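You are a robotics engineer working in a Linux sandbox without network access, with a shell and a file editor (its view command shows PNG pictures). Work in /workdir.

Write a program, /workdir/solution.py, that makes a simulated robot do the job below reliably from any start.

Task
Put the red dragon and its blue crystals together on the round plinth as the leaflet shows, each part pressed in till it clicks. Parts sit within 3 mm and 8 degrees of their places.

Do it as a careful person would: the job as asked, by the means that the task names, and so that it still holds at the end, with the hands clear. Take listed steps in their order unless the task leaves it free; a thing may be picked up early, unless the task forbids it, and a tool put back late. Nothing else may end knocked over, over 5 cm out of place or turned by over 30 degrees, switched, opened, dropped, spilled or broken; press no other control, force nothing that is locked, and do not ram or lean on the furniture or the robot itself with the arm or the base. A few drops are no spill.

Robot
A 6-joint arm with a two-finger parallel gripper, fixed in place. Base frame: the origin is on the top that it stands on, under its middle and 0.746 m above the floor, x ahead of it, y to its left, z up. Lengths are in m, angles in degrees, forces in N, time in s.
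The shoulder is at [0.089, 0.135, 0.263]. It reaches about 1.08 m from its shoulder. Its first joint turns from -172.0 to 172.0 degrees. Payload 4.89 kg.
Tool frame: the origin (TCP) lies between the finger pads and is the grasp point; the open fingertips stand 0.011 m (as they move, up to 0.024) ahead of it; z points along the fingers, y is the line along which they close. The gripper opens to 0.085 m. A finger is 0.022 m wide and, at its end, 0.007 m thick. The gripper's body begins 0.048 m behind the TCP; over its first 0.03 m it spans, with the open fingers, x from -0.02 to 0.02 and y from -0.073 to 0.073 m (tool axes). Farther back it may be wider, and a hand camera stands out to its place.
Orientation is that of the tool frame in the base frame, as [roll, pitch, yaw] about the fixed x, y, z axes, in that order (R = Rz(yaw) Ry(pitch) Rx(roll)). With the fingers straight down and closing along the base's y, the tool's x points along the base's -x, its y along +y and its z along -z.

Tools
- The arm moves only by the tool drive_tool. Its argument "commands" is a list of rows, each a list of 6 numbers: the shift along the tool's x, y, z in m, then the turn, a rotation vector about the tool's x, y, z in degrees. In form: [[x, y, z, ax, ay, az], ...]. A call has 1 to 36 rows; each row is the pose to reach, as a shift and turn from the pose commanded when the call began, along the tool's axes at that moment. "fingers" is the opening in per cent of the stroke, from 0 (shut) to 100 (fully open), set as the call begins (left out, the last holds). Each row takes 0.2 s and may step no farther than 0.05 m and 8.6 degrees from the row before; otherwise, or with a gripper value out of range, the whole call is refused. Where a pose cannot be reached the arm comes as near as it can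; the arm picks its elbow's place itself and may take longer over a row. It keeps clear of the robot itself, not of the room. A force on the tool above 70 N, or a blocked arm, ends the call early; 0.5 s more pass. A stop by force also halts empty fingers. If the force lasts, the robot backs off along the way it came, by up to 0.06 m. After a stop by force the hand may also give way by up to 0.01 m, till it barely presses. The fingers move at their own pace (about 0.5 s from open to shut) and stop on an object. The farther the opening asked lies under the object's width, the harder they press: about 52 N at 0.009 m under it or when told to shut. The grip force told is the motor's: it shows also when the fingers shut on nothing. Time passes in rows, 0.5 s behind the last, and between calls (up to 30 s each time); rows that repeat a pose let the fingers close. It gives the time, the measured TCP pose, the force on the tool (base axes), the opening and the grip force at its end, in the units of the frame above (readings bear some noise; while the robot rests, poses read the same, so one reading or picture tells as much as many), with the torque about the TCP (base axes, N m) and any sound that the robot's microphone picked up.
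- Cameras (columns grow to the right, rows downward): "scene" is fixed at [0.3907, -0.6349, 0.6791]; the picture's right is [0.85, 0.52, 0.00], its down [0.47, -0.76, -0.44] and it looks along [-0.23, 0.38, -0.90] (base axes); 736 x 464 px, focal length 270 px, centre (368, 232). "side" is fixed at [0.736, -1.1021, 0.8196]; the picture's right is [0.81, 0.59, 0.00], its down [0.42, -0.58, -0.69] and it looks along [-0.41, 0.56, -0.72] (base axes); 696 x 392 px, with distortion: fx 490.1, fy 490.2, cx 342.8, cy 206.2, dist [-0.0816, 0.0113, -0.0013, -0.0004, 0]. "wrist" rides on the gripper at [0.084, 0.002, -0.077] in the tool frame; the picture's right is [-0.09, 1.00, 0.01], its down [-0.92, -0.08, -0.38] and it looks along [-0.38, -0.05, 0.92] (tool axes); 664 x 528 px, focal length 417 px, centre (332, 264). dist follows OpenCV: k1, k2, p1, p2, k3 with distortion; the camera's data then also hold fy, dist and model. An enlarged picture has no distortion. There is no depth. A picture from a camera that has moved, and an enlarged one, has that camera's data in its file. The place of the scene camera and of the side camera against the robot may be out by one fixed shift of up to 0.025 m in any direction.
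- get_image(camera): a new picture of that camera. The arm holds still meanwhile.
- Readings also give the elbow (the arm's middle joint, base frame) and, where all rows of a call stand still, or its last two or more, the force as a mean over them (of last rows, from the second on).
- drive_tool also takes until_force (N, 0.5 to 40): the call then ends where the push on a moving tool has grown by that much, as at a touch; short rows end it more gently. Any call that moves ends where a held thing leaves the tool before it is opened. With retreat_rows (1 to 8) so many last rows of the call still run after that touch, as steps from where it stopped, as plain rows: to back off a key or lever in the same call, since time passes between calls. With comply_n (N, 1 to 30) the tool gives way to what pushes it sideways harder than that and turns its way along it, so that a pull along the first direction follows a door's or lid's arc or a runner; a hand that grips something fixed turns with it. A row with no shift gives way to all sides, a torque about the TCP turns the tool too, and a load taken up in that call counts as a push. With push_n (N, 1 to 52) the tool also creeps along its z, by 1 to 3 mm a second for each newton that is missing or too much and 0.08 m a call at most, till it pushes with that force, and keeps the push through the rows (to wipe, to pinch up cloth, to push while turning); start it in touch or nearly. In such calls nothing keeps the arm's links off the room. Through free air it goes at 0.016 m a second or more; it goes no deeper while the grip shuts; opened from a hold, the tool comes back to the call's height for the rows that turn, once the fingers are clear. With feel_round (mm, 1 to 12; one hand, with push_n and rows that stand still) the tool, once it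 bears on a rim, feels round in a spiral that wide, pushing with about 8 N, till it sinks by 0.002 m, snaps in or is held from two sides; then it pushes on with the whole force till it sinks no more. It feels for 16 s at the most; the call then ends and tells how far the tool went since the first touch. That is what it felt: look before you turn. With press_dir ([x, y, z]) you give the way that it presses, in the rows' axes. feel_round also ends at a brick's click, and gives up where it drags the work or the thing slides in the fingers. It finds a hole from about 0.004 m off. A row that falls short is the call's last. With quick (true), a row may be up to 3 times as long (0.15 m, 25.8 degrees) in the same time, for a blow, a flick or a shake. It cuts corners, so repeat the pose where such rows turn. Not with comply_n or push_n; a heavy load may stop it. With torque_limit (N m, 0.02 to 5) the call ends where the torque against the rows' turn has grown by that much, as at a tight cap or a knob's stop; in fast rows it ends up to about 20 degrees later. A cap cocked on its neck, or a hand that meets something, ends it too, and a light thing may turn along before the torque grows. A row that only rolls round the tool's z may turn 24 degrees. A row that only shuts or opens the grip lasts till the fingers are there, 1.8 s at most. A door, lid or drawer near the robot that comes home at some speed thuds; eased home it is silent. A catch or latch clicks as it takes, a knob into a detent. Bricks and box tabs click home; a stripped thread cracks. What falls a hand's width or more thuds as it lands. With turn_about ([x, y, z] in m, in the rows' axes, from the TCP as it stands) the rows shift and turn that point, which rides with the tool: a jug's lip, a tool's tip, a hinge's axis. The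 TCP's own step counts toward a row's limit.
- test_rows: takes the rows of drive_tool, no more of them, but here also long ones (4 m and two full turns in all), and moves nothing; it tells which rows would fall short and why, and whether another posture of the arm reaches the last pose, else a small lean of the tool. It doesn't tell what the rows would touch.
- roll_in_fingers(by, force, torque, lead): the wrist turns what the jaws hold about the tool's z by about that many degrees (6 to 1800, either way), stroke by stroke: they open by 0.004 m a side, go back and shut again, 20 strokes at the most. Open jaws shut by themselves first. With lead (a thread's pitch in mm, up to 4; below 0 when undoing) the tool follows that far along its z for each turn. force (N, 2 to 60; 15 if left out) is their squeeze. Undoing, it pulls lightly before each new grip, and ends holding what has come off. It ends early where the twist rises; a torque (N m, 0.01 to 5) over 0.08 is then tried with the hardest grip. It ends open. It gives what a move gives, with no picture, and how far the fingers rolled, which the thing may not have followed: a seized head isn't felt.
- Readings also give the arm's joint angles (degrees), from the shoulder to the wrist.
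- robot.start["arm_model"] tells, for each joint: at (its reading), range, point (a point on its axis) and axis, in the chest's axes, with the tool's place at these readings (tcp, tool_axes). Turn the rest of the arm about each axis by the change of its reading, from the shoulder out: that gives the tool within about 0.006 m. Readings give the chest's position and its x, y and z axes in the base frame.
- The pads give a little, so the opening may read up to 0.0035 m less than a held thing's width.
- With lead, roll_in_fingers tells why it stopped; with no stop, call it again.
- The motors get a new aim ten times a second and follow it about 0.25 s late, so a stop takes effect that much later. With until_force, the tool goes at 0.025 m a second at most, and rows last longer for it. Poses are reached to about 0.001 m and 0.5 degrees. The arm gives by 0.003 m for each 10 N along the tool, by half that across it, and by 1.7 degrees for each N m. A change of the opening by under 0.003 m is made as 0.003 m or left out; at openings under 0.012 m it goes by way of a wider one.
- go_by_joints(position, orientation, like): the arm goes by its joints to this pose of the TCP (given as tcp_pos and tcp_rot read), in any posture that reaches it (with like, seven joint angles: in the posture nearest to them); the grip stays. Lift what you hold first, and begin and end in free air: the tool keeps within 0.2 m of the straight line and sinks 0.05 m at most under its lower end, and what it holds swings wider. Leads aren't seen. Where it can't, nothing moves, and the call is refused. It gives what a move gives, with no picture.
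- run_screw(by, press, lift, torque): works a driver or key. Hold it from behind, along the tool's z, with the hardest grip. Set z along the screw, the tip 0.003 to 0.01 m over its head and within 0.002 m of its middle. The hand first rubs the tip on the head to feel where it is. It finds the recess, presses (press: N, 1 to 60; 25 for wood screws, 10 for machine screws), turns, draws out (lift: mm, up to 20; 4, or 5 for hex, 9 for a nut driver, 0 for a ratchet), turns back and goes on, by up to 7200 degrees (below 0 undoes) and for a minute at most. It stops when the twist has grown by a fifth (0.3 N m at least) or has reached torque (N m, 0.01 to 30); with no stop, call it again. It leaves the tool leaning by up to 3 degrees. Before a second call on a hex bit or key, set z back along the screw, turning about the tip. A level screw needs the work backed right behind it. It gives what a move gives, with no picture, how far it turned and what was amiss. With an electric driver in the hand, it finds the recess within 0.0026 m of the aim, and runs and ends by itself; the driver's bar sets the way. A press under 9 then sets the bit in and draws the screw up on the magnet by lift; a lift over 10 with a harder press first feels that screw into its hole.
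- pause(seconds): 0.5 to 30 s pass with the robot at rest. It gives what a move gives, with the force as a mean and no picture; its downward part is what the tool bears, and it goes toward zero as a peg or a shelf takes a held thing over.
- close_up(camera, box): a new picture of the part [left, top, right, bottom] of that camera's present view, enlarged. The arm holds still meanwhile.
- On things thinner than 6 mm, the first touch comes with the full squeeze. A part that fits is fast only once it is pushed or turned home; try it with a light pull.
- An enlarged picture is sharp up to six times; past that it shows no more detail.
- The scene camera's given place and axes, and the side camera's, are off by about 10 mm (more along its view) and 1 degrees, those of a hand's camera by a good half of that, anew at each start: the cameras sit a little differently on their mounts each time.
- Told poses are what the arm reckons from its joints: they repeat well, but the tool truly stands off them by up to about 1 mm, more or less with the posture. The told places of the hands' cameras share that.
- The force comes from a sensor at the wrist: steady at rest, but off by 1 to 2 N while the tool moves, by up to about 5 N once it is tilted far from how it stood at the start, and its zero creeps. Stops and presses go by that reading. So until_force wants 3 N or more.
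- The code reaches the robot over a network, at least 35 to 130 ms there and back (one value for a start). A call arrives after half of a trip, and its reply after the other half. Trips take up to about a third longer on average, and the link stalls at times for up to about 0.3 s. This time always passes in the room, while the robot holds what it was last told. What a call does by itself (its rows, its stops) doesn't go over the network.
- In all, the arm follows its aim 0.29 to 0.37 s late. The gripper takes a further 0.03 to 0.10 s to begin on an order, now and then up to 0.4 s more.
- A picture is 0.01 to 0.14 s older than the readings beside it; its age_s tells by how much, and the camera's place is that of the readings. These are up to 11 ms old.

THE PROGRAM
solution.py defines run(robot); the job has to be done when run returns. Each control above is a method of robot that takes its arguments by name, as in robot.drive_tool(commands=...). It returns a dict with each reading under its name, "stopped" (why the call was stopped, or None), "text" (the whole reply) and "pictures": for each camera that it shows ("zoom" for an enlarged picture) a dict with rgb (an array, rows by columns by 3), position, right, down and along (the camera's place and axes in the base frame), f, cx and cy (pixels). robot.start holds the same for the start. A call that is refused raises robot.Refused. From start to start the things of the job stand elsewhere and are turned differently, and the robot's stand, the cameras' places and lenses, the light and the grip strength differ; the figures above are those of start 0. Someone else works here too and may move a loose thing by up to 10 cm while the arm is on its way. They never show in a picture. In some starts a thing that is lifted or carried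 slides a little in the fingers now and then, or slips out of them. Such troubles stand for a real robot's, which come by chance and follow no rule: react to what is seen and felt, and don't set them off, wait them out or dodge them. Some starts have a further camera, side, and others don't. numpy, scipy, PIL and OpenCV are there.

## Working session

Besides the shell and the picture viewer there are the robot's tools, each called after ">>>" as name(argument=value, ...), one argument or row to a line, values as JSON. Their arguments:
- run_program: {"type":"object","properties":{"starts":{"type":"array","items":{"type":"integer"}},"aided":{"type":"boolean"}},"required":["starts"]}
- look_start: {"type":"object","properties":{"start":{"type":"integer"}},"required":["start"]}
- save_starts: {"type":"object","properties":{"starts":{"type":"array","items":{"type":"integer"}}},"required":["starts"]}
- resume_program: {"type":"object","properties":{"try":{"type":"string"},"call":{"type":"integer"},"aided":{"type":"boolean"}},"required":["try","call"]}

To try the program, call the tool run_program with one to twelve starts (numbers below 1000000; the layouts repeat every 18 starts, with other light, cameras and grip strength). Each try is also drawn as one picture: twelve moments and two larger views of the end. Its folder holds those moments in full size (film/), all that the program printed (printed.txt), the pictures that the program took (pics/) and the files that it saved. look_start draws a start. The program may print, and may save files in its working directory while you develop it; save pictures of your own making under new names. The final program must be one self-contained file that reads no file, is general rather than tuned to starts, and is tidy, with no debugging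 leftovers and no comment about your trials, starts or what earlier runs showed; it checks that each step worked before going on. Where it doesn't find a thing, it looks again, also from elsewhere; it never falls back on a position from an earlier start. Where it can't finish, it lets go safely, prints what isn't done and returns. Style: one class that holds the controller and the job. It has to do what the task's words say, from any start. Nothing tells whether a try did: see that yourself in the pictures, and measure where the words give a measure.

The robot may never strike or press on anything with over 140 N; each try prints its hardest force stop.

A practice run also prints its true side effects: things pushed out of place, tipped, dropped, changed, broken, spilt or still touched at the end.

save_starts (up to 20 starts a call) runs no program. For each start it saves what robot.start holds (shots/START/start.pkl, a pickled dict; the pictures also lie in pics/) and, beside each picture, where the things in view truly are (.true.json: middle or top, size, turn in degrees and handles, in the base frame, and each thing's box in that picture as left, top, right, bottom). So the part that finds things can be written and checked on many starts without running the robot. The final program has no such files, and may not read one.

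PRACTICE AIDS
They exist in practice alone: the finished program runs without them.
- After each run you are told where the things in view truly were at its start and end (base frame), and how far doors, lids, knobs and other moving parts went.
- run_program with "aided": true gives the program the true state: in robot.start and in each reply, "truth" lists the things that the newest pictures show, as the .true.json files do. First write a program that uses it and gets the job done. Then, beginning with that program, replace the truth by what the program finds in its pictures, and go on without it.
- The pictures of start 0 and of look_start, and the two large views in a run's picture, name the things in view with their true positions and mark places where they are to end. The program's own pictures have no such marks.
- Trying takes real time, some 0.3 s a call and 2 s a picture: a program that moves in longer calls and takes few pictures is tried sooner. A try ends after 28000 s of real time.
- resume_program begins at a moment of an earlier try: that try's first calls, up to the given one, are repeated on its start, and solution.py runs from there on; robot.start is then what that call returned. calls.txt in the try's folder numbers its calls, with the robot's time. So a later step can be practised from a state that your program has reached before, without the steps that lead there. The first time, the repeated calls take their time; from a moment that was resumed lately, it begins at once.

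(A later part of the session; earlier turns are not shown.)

```bash
cd /workdir && ls . src dev && wc -l src/* && cat src/z_job.py
```

```text
.:
__pycache__
dev
mont.py
pics
runs
shots
solution.py
src
start0
v

dev:
__pycache__
base.py
build.py
cal0.py
core.py
data.py
db.pkl
devjob.py
e1.py
ed.py
exp.py
export.py
f2.sh
fake.py
fit0.py
fitcal.py
lg.sh
par.pkl
par_old.pkl
pose0.pkl
pose0b.pkl
pr.py
refit.py
shapes_tail.txt
sol_dev.py
spec.py
src_v1
src_v2
src_v3
src_v4
st.py
t1.py
t10.py
t11.py
t12.py
t13.py
t14.py
t15.py
t16.py
t17.py
t18.py
t19.py
t2.py
t20.py
t21.py
t22.py
t23.py
t24.py
t25.py
t26.py
t3.py
t30.py
t4.py
t5.py
t6.py
t7.py
t8.py
t9.py
tri0.py
x_flat.py

src:
a_geometry.py
b_shapes.py
c_mesh.py
d_edges.py
e_search.py
f_calibrate.py
g_arm.py
h_room.py
i_grasp.py
j_survey.py
z_job.py
    83 src/a_geometry.py
   128 src/b_shapes.py
   111 src/c_mesh.py
   116 src/d_edges.py
   113 src/e_search.py
    63 src/f_calibrate.py
    83 src/g_arm.py
   167 src/h_room.py
   135 src/i_grasp.py
   104 src/j_survey.py
   752 src/z_job.py
  1855 total
# ---------------------------------------------------------------- the controller and the job

SURE = 0.56
PRESS = 55


class Setback(Exception):
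    """A step went wrong; a new look and a new try may mend it."""


class DragonBuilder:
    """Finds the kit with the hand camera, then mounts the parts in the leaflet's order."""

    def __init__(self, robot):
        self.robot = robot
        self.held, self.clicks = None, 0
        self.read(robot.start)
        self.lens = view_of(robot.start["pictures"]["wrist"])
        self.camera = inverse(self.tool) @ self.lens.told
        self.camera_error, self.white = np.zeros(6), np.ones(3, np.float32)
        self.scale, self.sizes, self.table = 1.0, {"stand": 1.0}, 0.0
        self.poses, self.last_seen, self.on_table = {"stand": np.eye(4)}, {}, []
        self.mounted, self.pressed = [], []
        self.failures = {name: [] for name in SEATS}

    # ------------------------------------------------------------ moving

    def read(self, reply):
        self.tool = pose(Rotation.from_euler("xyz", reply["tcp_rot"], degrees=True).as_matrix(), reply["tcp_pos"])
        self.gap = round(float(np.clip(reply["finger_gap"], 0, OPEN)), 4)
        self.force = np.array(reply["wrist_force"])
        sounds = " ".join(line for line in reply["text"].split("\n") if "heard" in line)
        self.clicks += sounds.count("snap") - sounds.count("pop")
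        if self.held and (self.gap < 1.2 * MM or reply["gripper_force"] < 3):
            name = self.held.name
            self.last_seen[name], self.held = np.r_[self.tool[:2, 3], self.table], None
            raise Setback(f"the {name} slipped out of the fingers")

    def drive(self, poses, gap=None, **options):
        """Drive through tool poses; tells whether the arm went all the way."""
        if gap is not None:
            options["fingers"] = float(np.clip(100 * gap / OPEN, 0, 100))
        for k in range(0, len(poses), 20):
            steps = [inverse(self.tool) @ T for T in poses[k:k + 20]]
            reply = self.robot.drive_tool(commands=[np.r_[T[:3, 3], turn_of(T)].tolist() for T in steps], **options)
            self.note(reply, options)  #DEV
            self.read(reply)
            if reply["stopped"] or "out of reach" in reply["text"]:
                return False
        return True

    def glide(self, T, step=0.015, **options):
        return self.drive(straight(self.tool, T, step), **options)

    def set_fingers(self, gap):
        self.drive([self.tool] * 3, gap)

    def model(self, name):
        return model_of(name, self.sizes.get(name, self.scale))

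    def racks(self):
        return [rack for rack in RACKS if rack in self.poses]

    def missing(self):
        return [name for name in SEATS if name not in self.poses and not (self.held and self.held.name == name)]

    def room(self, without=()):
        """All that the arm has to keep clear of.

        Unseen things may reach up to floor, and a held part is carried behind edge, over the table."""
        things = tuple((name, self.sizes.get(name, self.scale), tuple(T.ravel())) for name, T in self.poses.items()
                       if name not in without)
        room = Record(cloud=cloud_around(things), table=self.table - MM, floor=0.3, wall=shift([0, 9, 0]), edge=-9)
        if "leaflet" in self.poses:
            room.floor = 0.14 if set(WINGS) & set(self.missing()) else 0.06
            room.wall = self.poses["leaflet"] @ shift([0, 0.12, 0])
        for rack in self.racks():
            room.wall[:3, :3] = self.poses[rack][:3, :3]
            room.edge = self.poses[rack][:3, 3] @ room.wall[:3, 1] - 0.24 if self.held else room.edge
        return room

    def load(self, *gaps):
        """Balls that fill the hand, as it is and at further openings, and what it holds."""
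        balls = [hand_balls(gap) for gap in {round(gap, 3) for gap in (self.gap,) + gaps}]
        if self.held:
            points = moved(inverse(self.held.grip), thinned(self.model(self.held.name).skin, 7 * MM))
            balls.append(np.c_[points, np.full(len(points), 3 * MM)])
        return np.concatenate(balls)

    def travel(self, goal, gap=None, gentle=0.0):
        """Go to a pose round everything known, by feel for a last gentle stretch; tells whether there was a way."""
        sweeps = route(self.room(), self.tool, goal, self.load(gap or self.gap))
        if sweeps is None:
            self.log("no route", joints_at(self.tool).round(), joints_at(goal).round())  #DEV
            return False
        for T in sweeps:
            rows = T[:0:-3][::-1]
            far = np.flatnonzero(length((rows - goal)[:, :3, 3]) >= gentle).max(initial=-1) + 1
            if not (self.drive(rows[:far], gap) and self.drive(rows[far:], gap, until_force=10)):
                self.glide(T[max(0, length((T - self.tool).reshape(-1, 16)).argmin() - 3)])
                raise Setback("the arm was stopped on its way")
        return self.glide(goal)

    # ------------------------------------------------------------ looking

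    def look(self, centre=None, radius=None):
        """A picture from the hand camera, enlarged around a place if one is given."""
        if centre is None:
            view = view_of(self.robot.get_image(camera="wrist")["pictures"]["wrist"])
        else:
            seen, size = moved(inverse(self.tool @ self.camera), centre), np.array(self.lens.rgb.shape[1::-1])
            half = size * np.clip(radius * self.lens.f / max(seen[2], 0.03) / size[1], 1 / 12, 1 / 2)
            middle = np.clip(to_pixels(self.lens, seen), half, size - half)
            box = np.round(np.r_[middle - half, middle + half]).astype(int).tolist()
            view = view_of(self.robot.close_up(camera="wrist", box=box)["pictures"]["zoom"])
        view.tool, view.gap = view.told @ inverse(self.camera), self.gap
        self.keep(view)  #DEV
        view.rgb *= self.white
        view.pose = nudged(view.told, self.camera_error)
        return self.covered([view], self.poses)[0]

    def covered(self, views, sought=()):
        """Mark in views what the hand and the known things hide, but for the things sought."""
        for view in views:
            things = {name: T for name, T in self.poses.items() if name != "stand"}
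            if self.held:
                things[self.held.name] = view.tool @ inverse(self.held.grip)
            names = [name for name in things if name not in sought]
            mesh = joined([hand_mesh(view.gap, slice(5))] + [self.model(name).mesh for name in names],
                          [view.tool] + [things[name] for name in names])
            shown, near = render(view, mesh, np.eye(4))
            view.cover = cv2.dilate(near.astype(np.float32), np.ones((3, 3)))
            view.on_red = (shown >= 0) & np.isin(mesh.colours, (RED, SKIN))[mesh.patches[shown]]
        return views

    def aimed_at(self, centre, roll, lean, distance, aside=(0, 0)):
        """The tool pose from which the camera has a place in view, in its middle or aside of that."""
        yaw = heading(centre - SHOULDER) + 166 - roll
        T = turn(UP * yaw) @ turn([lean[1], lean[0], 0]) @ turn([180, 0, 0])
        return shift(centre - moved(T @ self.camera, distance * np.r_[aside, 1])) @ T

    def roomy(self, T):
        room = self.room()
        return T[clearance(room, T, self.load(OPEN), 0.03, room.floor) > 0.018]

    def look_round(self, centre, radius, distance=0.24, sought=()):
        """Visit poses that show a place from ever new sides, with nothing in between, and a wing not edge on."""
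        T = np.array([self.aimed_at(centre, roll, (forward, sideways), far) for roll in range(-160, 161, 20)
                      for forward in (-25, 0, 20) for sideways in (-20, 0, 20) for far in (distance, distance + 0.1)])
        T = self.roomy(T)
        sights, tree = (T @ self.camera)[:, :3, 3] - centre, self.room(sought).cloud.tree
        lines = centre + unit(sights)[:, None, None] * np.arange(0.01, 0.2, 0.006)[:, None, None] \
            + directions(12) * radius * 0.5
        hidden = (tree.query(lines, distance_upper_bound=4 * MM)[0] < 1).any(1).mean(1)
        costs = 6 * hidden + 10 * length(sights) + (angle(sights, UP) / 45) ** 2
        if len(sought) == 1 and sought[0] in WINGS:
            costs += 2 * np.exp(-(unit(sights) @ self.poses[sought[0]][:3, 1] / 0.4) ** 2)
        while np.isfinite(costs).any():
            best = np.argmin(costs + length(joints_at(T) - joints_at(self.tool)) / 150)
            costs[best] = np.inf
            if self.travel(T[best]):
                costs += np.maximum(55 - angle(sights, sights[best]), 0) / 8
                yield

    def views_of(self, centre, radius, count, sought=()):
        return [self.look(centre, radius) for _ in islice(self.look_round(centre, radius, sought=sought), count)]

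    def look_from_high(self, centre, roll):
        """A wide picture from above everything on the table, or None where the arm can't get."""
        T = level([centre[0], centre[1], 0.36], heading(centre - SHOULDER) + 166 - roll) @ turn([180, 0, 0])
        return self.look() if joint_room(joints_at(T)) > 0 and self.travel(T, OPEN) else None

    # ------------------------------------------------------------ finding the kit

    def get_over_plinth(self):
        """Rise, and go over the plinth with the help of the fixed cameras; returns its rough place."""
        spots = [spot_plinth(view_of(picture), np.array([0.35, 0, 0.015]), 0.95)
                 for picture in self.robot.start["pictures"].values()]
        places = [spot.place for spot in sorted(spots, key=lambda spot: -spot.score) if spot.score > 0.12]
        places += [moved(turn(UP * yaw, SHOULDER), [0.62, 0, 0.015]) for yaw in (0, -35, 35, -70, 70)]
        for goal in (np.r_[self.tool[:2, 3], 0.36], np.r_[places[0][:2], 0.36]):
            poses = straight(self.tool, pose(self.tool[:3, :3], goal), 0.03)
            self.drive(list(takewhile(lambda T: joint_room(joints_at(T)) > -3, poses)))
        for place in places:
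            view = self.look_from_high(place, 45 * np.sign(joints_at(self.tool)[5]))
            if view:
                spot = spot_plinth(view, place, 0.5)
                self.log("plinth spot", place, spot.place, spot.score)  #DEV
                if spot.score > 0.1:
                    yield spot.place

    def survey(self):
        """Find the leaflet and the plinth, calibrate the hand camera on the plinth, and find every part."""
        for centre in self.get_over_plinth():
            self.poses = {"stand": np.eye(4)}
            way = np.sign(joints_at(self.tool)[5])
            wide = list(filter(None, (self.look_from_high(centre, way * roll) for roll in (135, 45, -45, -135))))
            if len(wide) < 2:
                continue
            self.balance(wide, wide, centre)
            if self.find_leaflet(wide, centre * [1, 1, 0], 5) and self.calibrate(centre, wide):
                self.find_leaflet(self.covered(wide, ["leaflet"]), self.poses["plinth"][:3, 3], 0.5)
                self.find_missing(wide)
                return True
        raise Setback("the plinth and the leaflet weren't found")

    def balance(self, views, others, centre):
        """Make the stone of the plinth grey, in the other views and from now on."""
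        stone = centre + directions(300)[None] * [0.045, 0.045, 0]
        colour = np.median(np.concatenate([sample(view.rgb, project(view, stone))[0] for view in views]), 0) + 1
        self.white = self.white * colour.mean() / colour
        for view in others:
            view.rgb *= colour.mean() / colour

    def find_leaflet(self, views, plinth, doubt):
        for view in views:
            view.doubt = doubt
        fit = fit_leaflet(views, mesh_of(SOLIDS["leaflet"]), plinth)
        self.log("leaflet", fit.share, fit.pose[:3, 3], fit.size)  #DEV
        if fit.share > 0.4:
            self.poses["leaflet"], self.sizes["leaflet"] = fit.pose, fit.size
        return fit.share > 0.4

    def calibrate(self, centre, wide):
        """Look at the plinth from many sides: that gives the camera's true seat, the plinth and the kit's size."""
        shots = ((-140, 0, 0.3, (0, 0)), (-100, 0, 0.3, (0.42, 0)), (-60, 25, 0.3, (0, -0.3)),
                 (-20, -10, 0.3, (-0.42, 0)), (20, 15, 0.33, (0, 0)), (60, -20, 0.28, (0.42, -0.2)),
                 (100, 5, 0.3, (-0.42, -0.2)), (140, -10, 0.27, (0, 0)))
        for _ in range(2):
            views = []
            for roll, lean, distance, aside in shots[::-1 if joints_at(self.tool)[5] > 0 else 1]:
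                T = self.roomy(np.array([self.aimed_at(centre, roll, (lean + (12 - lean) * k, 0), distance + 0.1 * k,
                                                       np.multiply(aside, 1 - k * k)) for k in np.linspace(0, 1, 9)]))
                if len(T) and self.travel(T[0]):
                    views.append(self.look(centre, 0.115))
            if len(views) < 4:
                return False
            self.camera_error, points = camera_error(views, centre)
            for view in views + wide:
                view.pose = nudged(view.told, self.camera_error)
            top = np.median(np.r_[points[length(points - centre) < 0.06, 2], 0.022])
            fit = fit_plinth(views[3:] + views[:3], mesh_of(SOLIDS["plinth"]), np.r_[centre[:2], top - 0.0255],
                             (0.93, 1.0), 4)
            self.log("plinth", len(views), fit.share, fit.pose[:3, 3], fit.size, top, self.camera_error)  #DEV
            if fit.share > 0.62:
                self.poses["plinth"], self.scale, self.table = fit.pose, fit.size, fit.pose[2, 3]
                self.balance(views, wide, centre)
                return True
            centre = spot_plinth(self.look(), centre, 0.3).place
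        return False

    def find_missing(self, views, near=None):
        """Look at every coloured lump that isn't accounted for, in ever more of the table, till no part is missing."""
        middle = moved(self.poses["leaflet"], [0, -0.33, 0])
        places = [moved(self.poses["leaflet"], [x, y, 0]) for y, row in ((-0.33, (-0.25, 0.25, 0, -0.5, 0.5)),
< truncated lines 355-570 >
...es = self.plan(name)
        if grasps:
            return name, grasps, places
        points = np.array([self.poses[name][:3, 3], self.seat_of(name)[:3, 3]])
        near = sorted(self.loose(name), key=lambda other: length(self.poses[other][:3, 3] - points).min())
        for others in [[other] for other in near] + [near[:count] for count in range(2, len(near) + 1)]:
            for grasp in self.plan(name, others)[0][:1]:
                T = (self.poses[name] @ grasp.pose)[None]
                keep_out = np.r_[carried(T, hand_balls(OPEN))[0], arm_balls(joints_at(T))[0], np.c_[points, [0.08, 0.12]]]
                for other in others:
                    grasps, places = self.plan(other, keep_out=keep_out)
                    if grasps:
                        return other, grasps, places
        raise Setback(f"there is no way to take the {name} to its seat")

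    # ------------------------------------------------------------ handling a part

    def reach_for(self, name, grasps):
        """Bring the open hand up to a part, for the best grasp that the arm gets to."""
        for grasp in grasps[:2] + grasps[2::8]:
            self.failures[name].append(grasp.number)
            if self.travel(self.poses[name] @ grasp.pose @ shift(-STAND_OFF * UP), grasp.width + PLAY, 0.04):
                return grasp
        raise Setback(f"the hand doesn't get to the {name}")

    def pick(self, name, grasps):
        """Take a last look at a part from close by, close in on it and grip it."""
        shape, T, grasp = shape_of(name, self.scale), self.poses[name], self.reach_for(name, grasps)
        self.log("grasp", grasps_of(name, self.scale).hold[grasp.number], "z", grasp.pose[:3, 2].round(2), "tilt", angle(self.tool[:3, 2], -UP).round())  #DEV
        view = self.look(moved(T, shape.middle), shape.radius + 0.005)
        fit = refine(self.covered([view], [name]), shape, T, doubt=(0.7, 0.7, 0.5, 0.7, 0.7, 0.7))
        self.log("pregrasp", fit.share, ((fit.pose - T)[:3, 3] / MM).round(1))  #DEV
        if 0 < fit.share < 0.42:
            raise Setback(f"the {name} isn't where it was")
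        T = fit.pose @ grasp.pose
        if self.glide(T, 0.004, until_force=6) or apart(self.tool, T)[0] < 2.5 * MM:
            self.set_fingers(0)
            self.log("gripped", self.gap / MM, grasp.width / MM, self.force)  #DEV
            if self.gap > max(1.5 * MM, 0.75 * grasp.width - 4 * MM):
                self.held = Record(name=name, grip=inverse(fit.pose) @ self.tool, grasp=grasp)
                del self.poses[name]
                return
            self.set_fingers(grasp.width + PLAY)
        self.glide(T @ shift(-STAND_OFF * UP))
        raise Setback(f"the fingers didn't get hold of the {name}")

    def held_pose(self):
        return self.tool @ inverse(self.held.grip)

    def pinch(self):
        """Where the fingers squeeze the held part, in its axes."""
        return moved(self.held.grip, UP * (fingertip(self.gap) - 8 * MM))

    def check_held(self):
        """See how the part sits in the fingers; a big change has to fit clearly better. Returns the view."""
        name, T = self.held.name, self.held_pose()
        shape = shape_of(name, self.scale)
        pinned = Record(mesh=shape.mesh, middle=self.pinch())
        views = self.covered([self.look(moved(T, shape.middle), shape.radius + 0.012)], [name])
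        fit = refine(views, pinned, T, (2, 2, 1.2, 0.8, 0.5), (0.7, 0.7, 0.7, 3, 3, 3))
        if fit.share < 0.72:
            turns = Rotation.from_matrix(T[:3, :3]) * Rotation.from_rotvec(
                np.random.default_rng(5).normal(size=(300, 3)) * 0.25)
            others = [refine(views, pinned, T, (8, 6, 4, 3, 2, 1.2, 0.8, 0.5), [slid] * 3 + [6] * 3) for slid in (0.7, 4)]
            for other in others + [search(views, shape, moved(T, shape.heart), 0.002, turns=turns, count=4)]:
                if other.share > max(fit.share + 0.08, 0.55):
                    fit = other
        E = inverse(T) @ fit.pose  #DEV
        self.log("in hand", fit.share, (E[:3, 3] / MM).round(1), turn_of(E).round(1), "gap", self.gap / MM)  #DEV
        if fit.share > 0.45:
            self.held.grip = inverse(fit.pose) @ self.tool
        return views[0]

    def lift(self):
        """Raise the held part a little, the way that is most clear.

        Held near its middle, it gets a light grip, since a hard one flings a part that slips."""
        if self.gap > 7.5 * MM and length(self.pinch() - shape_of(self.held.name, self.scale).heart) < 0.027:
            self.set_fingers(self.gap - 3.5 * MM)
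        ways = np.r_[[UP], directions(60)[:14]]
        room, load = self.room(), self.load()
        clear = sum(clearance(room, np.array([shift(way * far) @ self.tool for way in ways]), load, 6 * MM)
                    for far in (0.008, 0.016, 0.025))
        upright = self.held_pose()[2, 2] > 0.98
        self.glide(shift(0.025 * ways[0 if upright else np.argmax(clear + 0.01 * ways[:, 2])]) @ self.tool, 0.005)

    def carry(self, places):
        """Take the held part to just over the best place that it can be put in with this grip."""
        room, held = self.room(), self.held
        best_fee = min(place.fee for place in places if place.goal)
        costs = np.array([place.fee - best_fee if place.goal and held.grasp.final else place.left for place in places])
        costs = costs.clip(0, 60) + [5 * place.misses + hold_costs(
            room, shift(2 * MM * UP) @ place.pose, held.grip[None], np.array([held.grasp.width]), True)[0] for place in places]
        for k in np.argsort(costs)[:8]:
            over = shift(UP * (places[k].depth + 0.012)) @ places[k].pose
            if costs[k] < np.inf and self.travel(over @ held.grip, gentle=0.03):
                self.log("carried to", places[k].on, costs[k], "up", places[k].pose[2, :3].round(2), "tilt", angle(self.tool[:3, 2], -UP).round())  #DEV
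                return places[k]
        raise Setback(f"there is no place for the {held.name} in this grip")

    def aim(self, place, view):
        """Correct a place by what the view from just over it shows."""
        T, mouth = self.poses[place.on], place.pose[:3, 3]
        if place.on == "plinth":
            names, shape = ["plinth"] + self.mounted, self.dragon(mouth)
        else:
            names, shape = [place.on], Record(mesh=self.model(place.on).mesh, middle=moved(inverse(T), mouth))
        fit = refine(self.covered([view], names), shape, T, doubt=(0.8, 0.8, 0.4, 0.05, 0.05, 0.3))
        self.log("aim", fit.share, ((moved(fit.pose, shape.middle) - mouth) / MM).round(1), turn_of(inverse(T) @ fit.pose)[2])  #DEV
        if fit.share > 0.4:
            place.pose = fit.pose @ inverse(T) @ place.pose
        elif place.on == "plinth" and fit.share:
            self.find_plinth_again()
            return np.less(apart(T, self.poses["plinth"]), (2 * MM, 1)).all()
        return True

    def all_clicked(self):
        return self.clicks > len(self.mounted)

    def press(self, place, force, rest):
        """Press the held part down till it clicks or bears the force, then ease off; tells whether it went in.

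        On the rim of a hole it slides round in a spiral, and it gives way before it levers anything loose."""
        turns = np.sqrt(np.arange(121) * 0.36)[:, None]
        spiral = 0.4 * turns * np.c_[np.cos(2 * np.pi * turns), np.sin(2 * np.pi * turns), 0 * turns]
        rim, borne = place.depth / MM - 1.8, 0
        for _ in range(80):
            push, (*aside, height) = self.force - rest, (self.held_pose() - place.pose)[:3, 3] / MM
            inside = not place.depth or height < 0.47 * place.depth / MM
            rim = max(rim, height) if push[2] > 2.5 else rim
            wanted = force if inside else min(force, 4.5 + 3 * max(rim - height, 0))
            bears, high = push[2] > 0.75 * wanted, place.depth and height > 2.5
            self.log("   press", len(spiral), (moved(inverse(place.pose), self.held_pose()[:3, 3]) / MM).round(1), (push @ place.pose[:3, :3]).round(1))  #DEV
            borne += inside and bears
            if borne > (10 if high else 2) or self.all_clicked() or max(-height, length(aside)) > 4 or len(spiral) < 4:
                break
            sideways = unit(push[:2] + 1e-6) * np.clip((length(push[:2]) - 3 * bool(bears and high)) / 6, 0, 0.8)
            steps = np.r_[sideways, np.clip((push[2] - wanted) / 5, -1.5, 1)][None]
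            if bears and high:
                steps, spiral = steps + spiral[1:4] - spiral[0], spiral[3:]
            self.drive([shift(step * MM) @ self.tool for step in steps])
        for _ in range(6):
            push = self.force - rest
            if length(push) < 3.5:
                break
            self.drive([shift(np.clip(push / [8, 8, 5], -6, 6) * MM) @ self.tool])
        if borne and force == PRESS:
            self.pressed.append(self.held.name)
        return inside

    def lower(self, place):
        """Set the held part down or into its hole; tells whether it is there."""
        T, home = place.pose @ self.held.grip, place.on == "plinth" and self.held.grasp.final
        for rise in (6 * MM, 3 * MM):
            self.glide(shift(UP * (place.depth + rise)) @ T)
        rest = self.force
        self.glide(shift(-2 * MM * UP) @ T, 0.001, until_force=3.5)
        inside = self.press(place, PRESS if home else 9 if place.depth else 3, rest)
        if self.all_clicked() or not (inside and place.depth):
            return inside
        self.check_held()
        error = inverse(place.pose) @ self.held_pose()
        self.log("in hole", (error[:3, 3] / MM).round(1), turn_of(error).round(1))  #DEV
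        return length(error[:2, 3]) < 3 * MM and error[2, 3] < 0.55 * place.depth and angle(error[:3, 2], UP) < 12

    def put(self, places):
        """Put the held part in the best of its places."""
        self.lift()
        for _ in range(7):
            self.check_held()
            place, grip = self.carry(places), self.held.grip
            self.set_fingers(0)
            view = self.check_held()
            if place.on != "table" and not self.aim(place, view):
                places = self.places_for(self.held.name, self.room())
            elif np.less(apart(grip, self.held.grip), (3 * MM, 4)).all():
                if self.lower(place):
                    return
                place.misses += 1
            self.lift()
        raise Setback(f"the {self.held.name} didn't go into its hole")

    def release(self):
        held, T = self.held, self.held_pose()
        self.poses[held.name], self.held = T, None
        self.set_fingers(max(self.gap, held.grasp.width) + PLAY)
        self.glide(self.tool @ shift(-STAND_OFF * UP), 0.008)

    def put_back(self, T):
        """Set the held part down where it lay or, if there is no way there, on what is below."""
        with suppress(Setback):
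            self.travel(shift(0.02 * UP) @ T @ self.held.grip, gentle=0.03)
        if self.held:
            self.glide(shift(-0.3 * UP) @ self.tool, 0.003, until_force=4)
            self.release()

    def transfer(self, name, grasps, places):
        """Take a part one step on its way; the hand ends empty."""
        start, seated = self.poses[name], self.in_seat(name, (3 if name in self.pressed else 8) * MM)
        self.pick(name, grasps)
        try:
            if seated and self.held.grasp.final:
                self.press(places[0], PRESS, self.force)
            else:
                self.put(places)
                self.failures[name].pop()
            self.release()
        finally:
            if self.held:
                self.put_back(start)

    # ------------------------------------------------------------ the job

    def check_plinth(self, views, place):
        """Note how the plinth stands after a part was pushed into it."""
        fit = refine(self.covered(views, ["plinth"] + self.mounted), self.dragon(place), self.poses["plinth"],
                     (6, 4, 3, 2, 1.2, 0.8, 0.5), (3, 3, 0.2, 0.02, 0.02, 2))
        self.log("plinth after", fit.share, ((fit.pose - self.poses["plinth"])[:3, 3] / MM).round(1))  #DEV
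        if fit.share > 0.5:
            self.set_plinth(fit.pose)
        else:
            self.find_plinth_again()

    def press_others_again(self):
        """Press the mounted parts once more, till the one that has popped loose clicks."""
        for name in self.mounted:
            grasps, places = self.plan(name)
            firm = [grasp for grasp in grasps if grasp.final]
            if firm and not self.all_clicked():
                with suppress(Setback):
                    self.transfer(name, firm, places)

    def advance(self, name):
        """Look how a part lies and take it one step on; tells whether it has clicked and sits in its place."""
        if name in self.poses and not self.all_clicked():
            self.check_around(self.poses[name][:3, 3], name)
        views = self.locate(name)
        if not views:
            raise Setback(f"the {name} wasn't found")
        if self.all_clicked() or apart(self.poses[name], self.seat_of(name))[0] < 0.015:
            self.check_plinth(views, self.poses[name][:3, 3])
            E = inverse(self.seat_of(name)) @ self.poses[name]  #DEV
            self.log("SEATED", name, self.clicks, (E[:3, 3] / MM).round(1), turn_of(E).round(1))  #DEV
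        if self.in_seat(name, 3 * MM) and (self.all_clicked() or self.pressed.count(name) > 1):
            if not self.all_clicked():
                self.press_others_again()
            self.mounted.append(name)
            self.clicks = len(self.mounted)
            self.set_plinth(self.poses["plinth"])
            return True
        self.clicks = min(self.clicks, len(self.mounted))
        self.transfer(*self.next_move(name))
        return False

    def keep_trying(self, tries, step, *things):
        """Repeat a step till it succeeds, or fails again and again in the same way."""
        troubles = ["a part didn't click home"]
        while tries and troubles[-6:].count(troubles[-1]) < 6:
            tries -= 1
            try:
                if step(*things):
                    return
            except (Setback, self.robot.Refused) as setback:
                self.log("SETBACK", setback)  #DEV
                troubles.append(str(setback))
        raise Setback(troubles[-1])

    def run(self):
        try:
            self.keep_trying(3, self.survey)
            for name in SEATS:
                self.checkpoint(name)  #DEV
                self.keep_trying(16, self.advance, name)
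            print("The dragon and its crystals are mounted.")
        except Setback as trouble:
            print(f"Stopped: {trouble}. Not mounted: {', '.join(name for name in SEATS if name not in self.mounted)}.")
        with suppress(Setback):
            self.travel(shift(0.08 * UP) @ self.tool)


def run(robot):
    DragonBuilder(robot).run()
```

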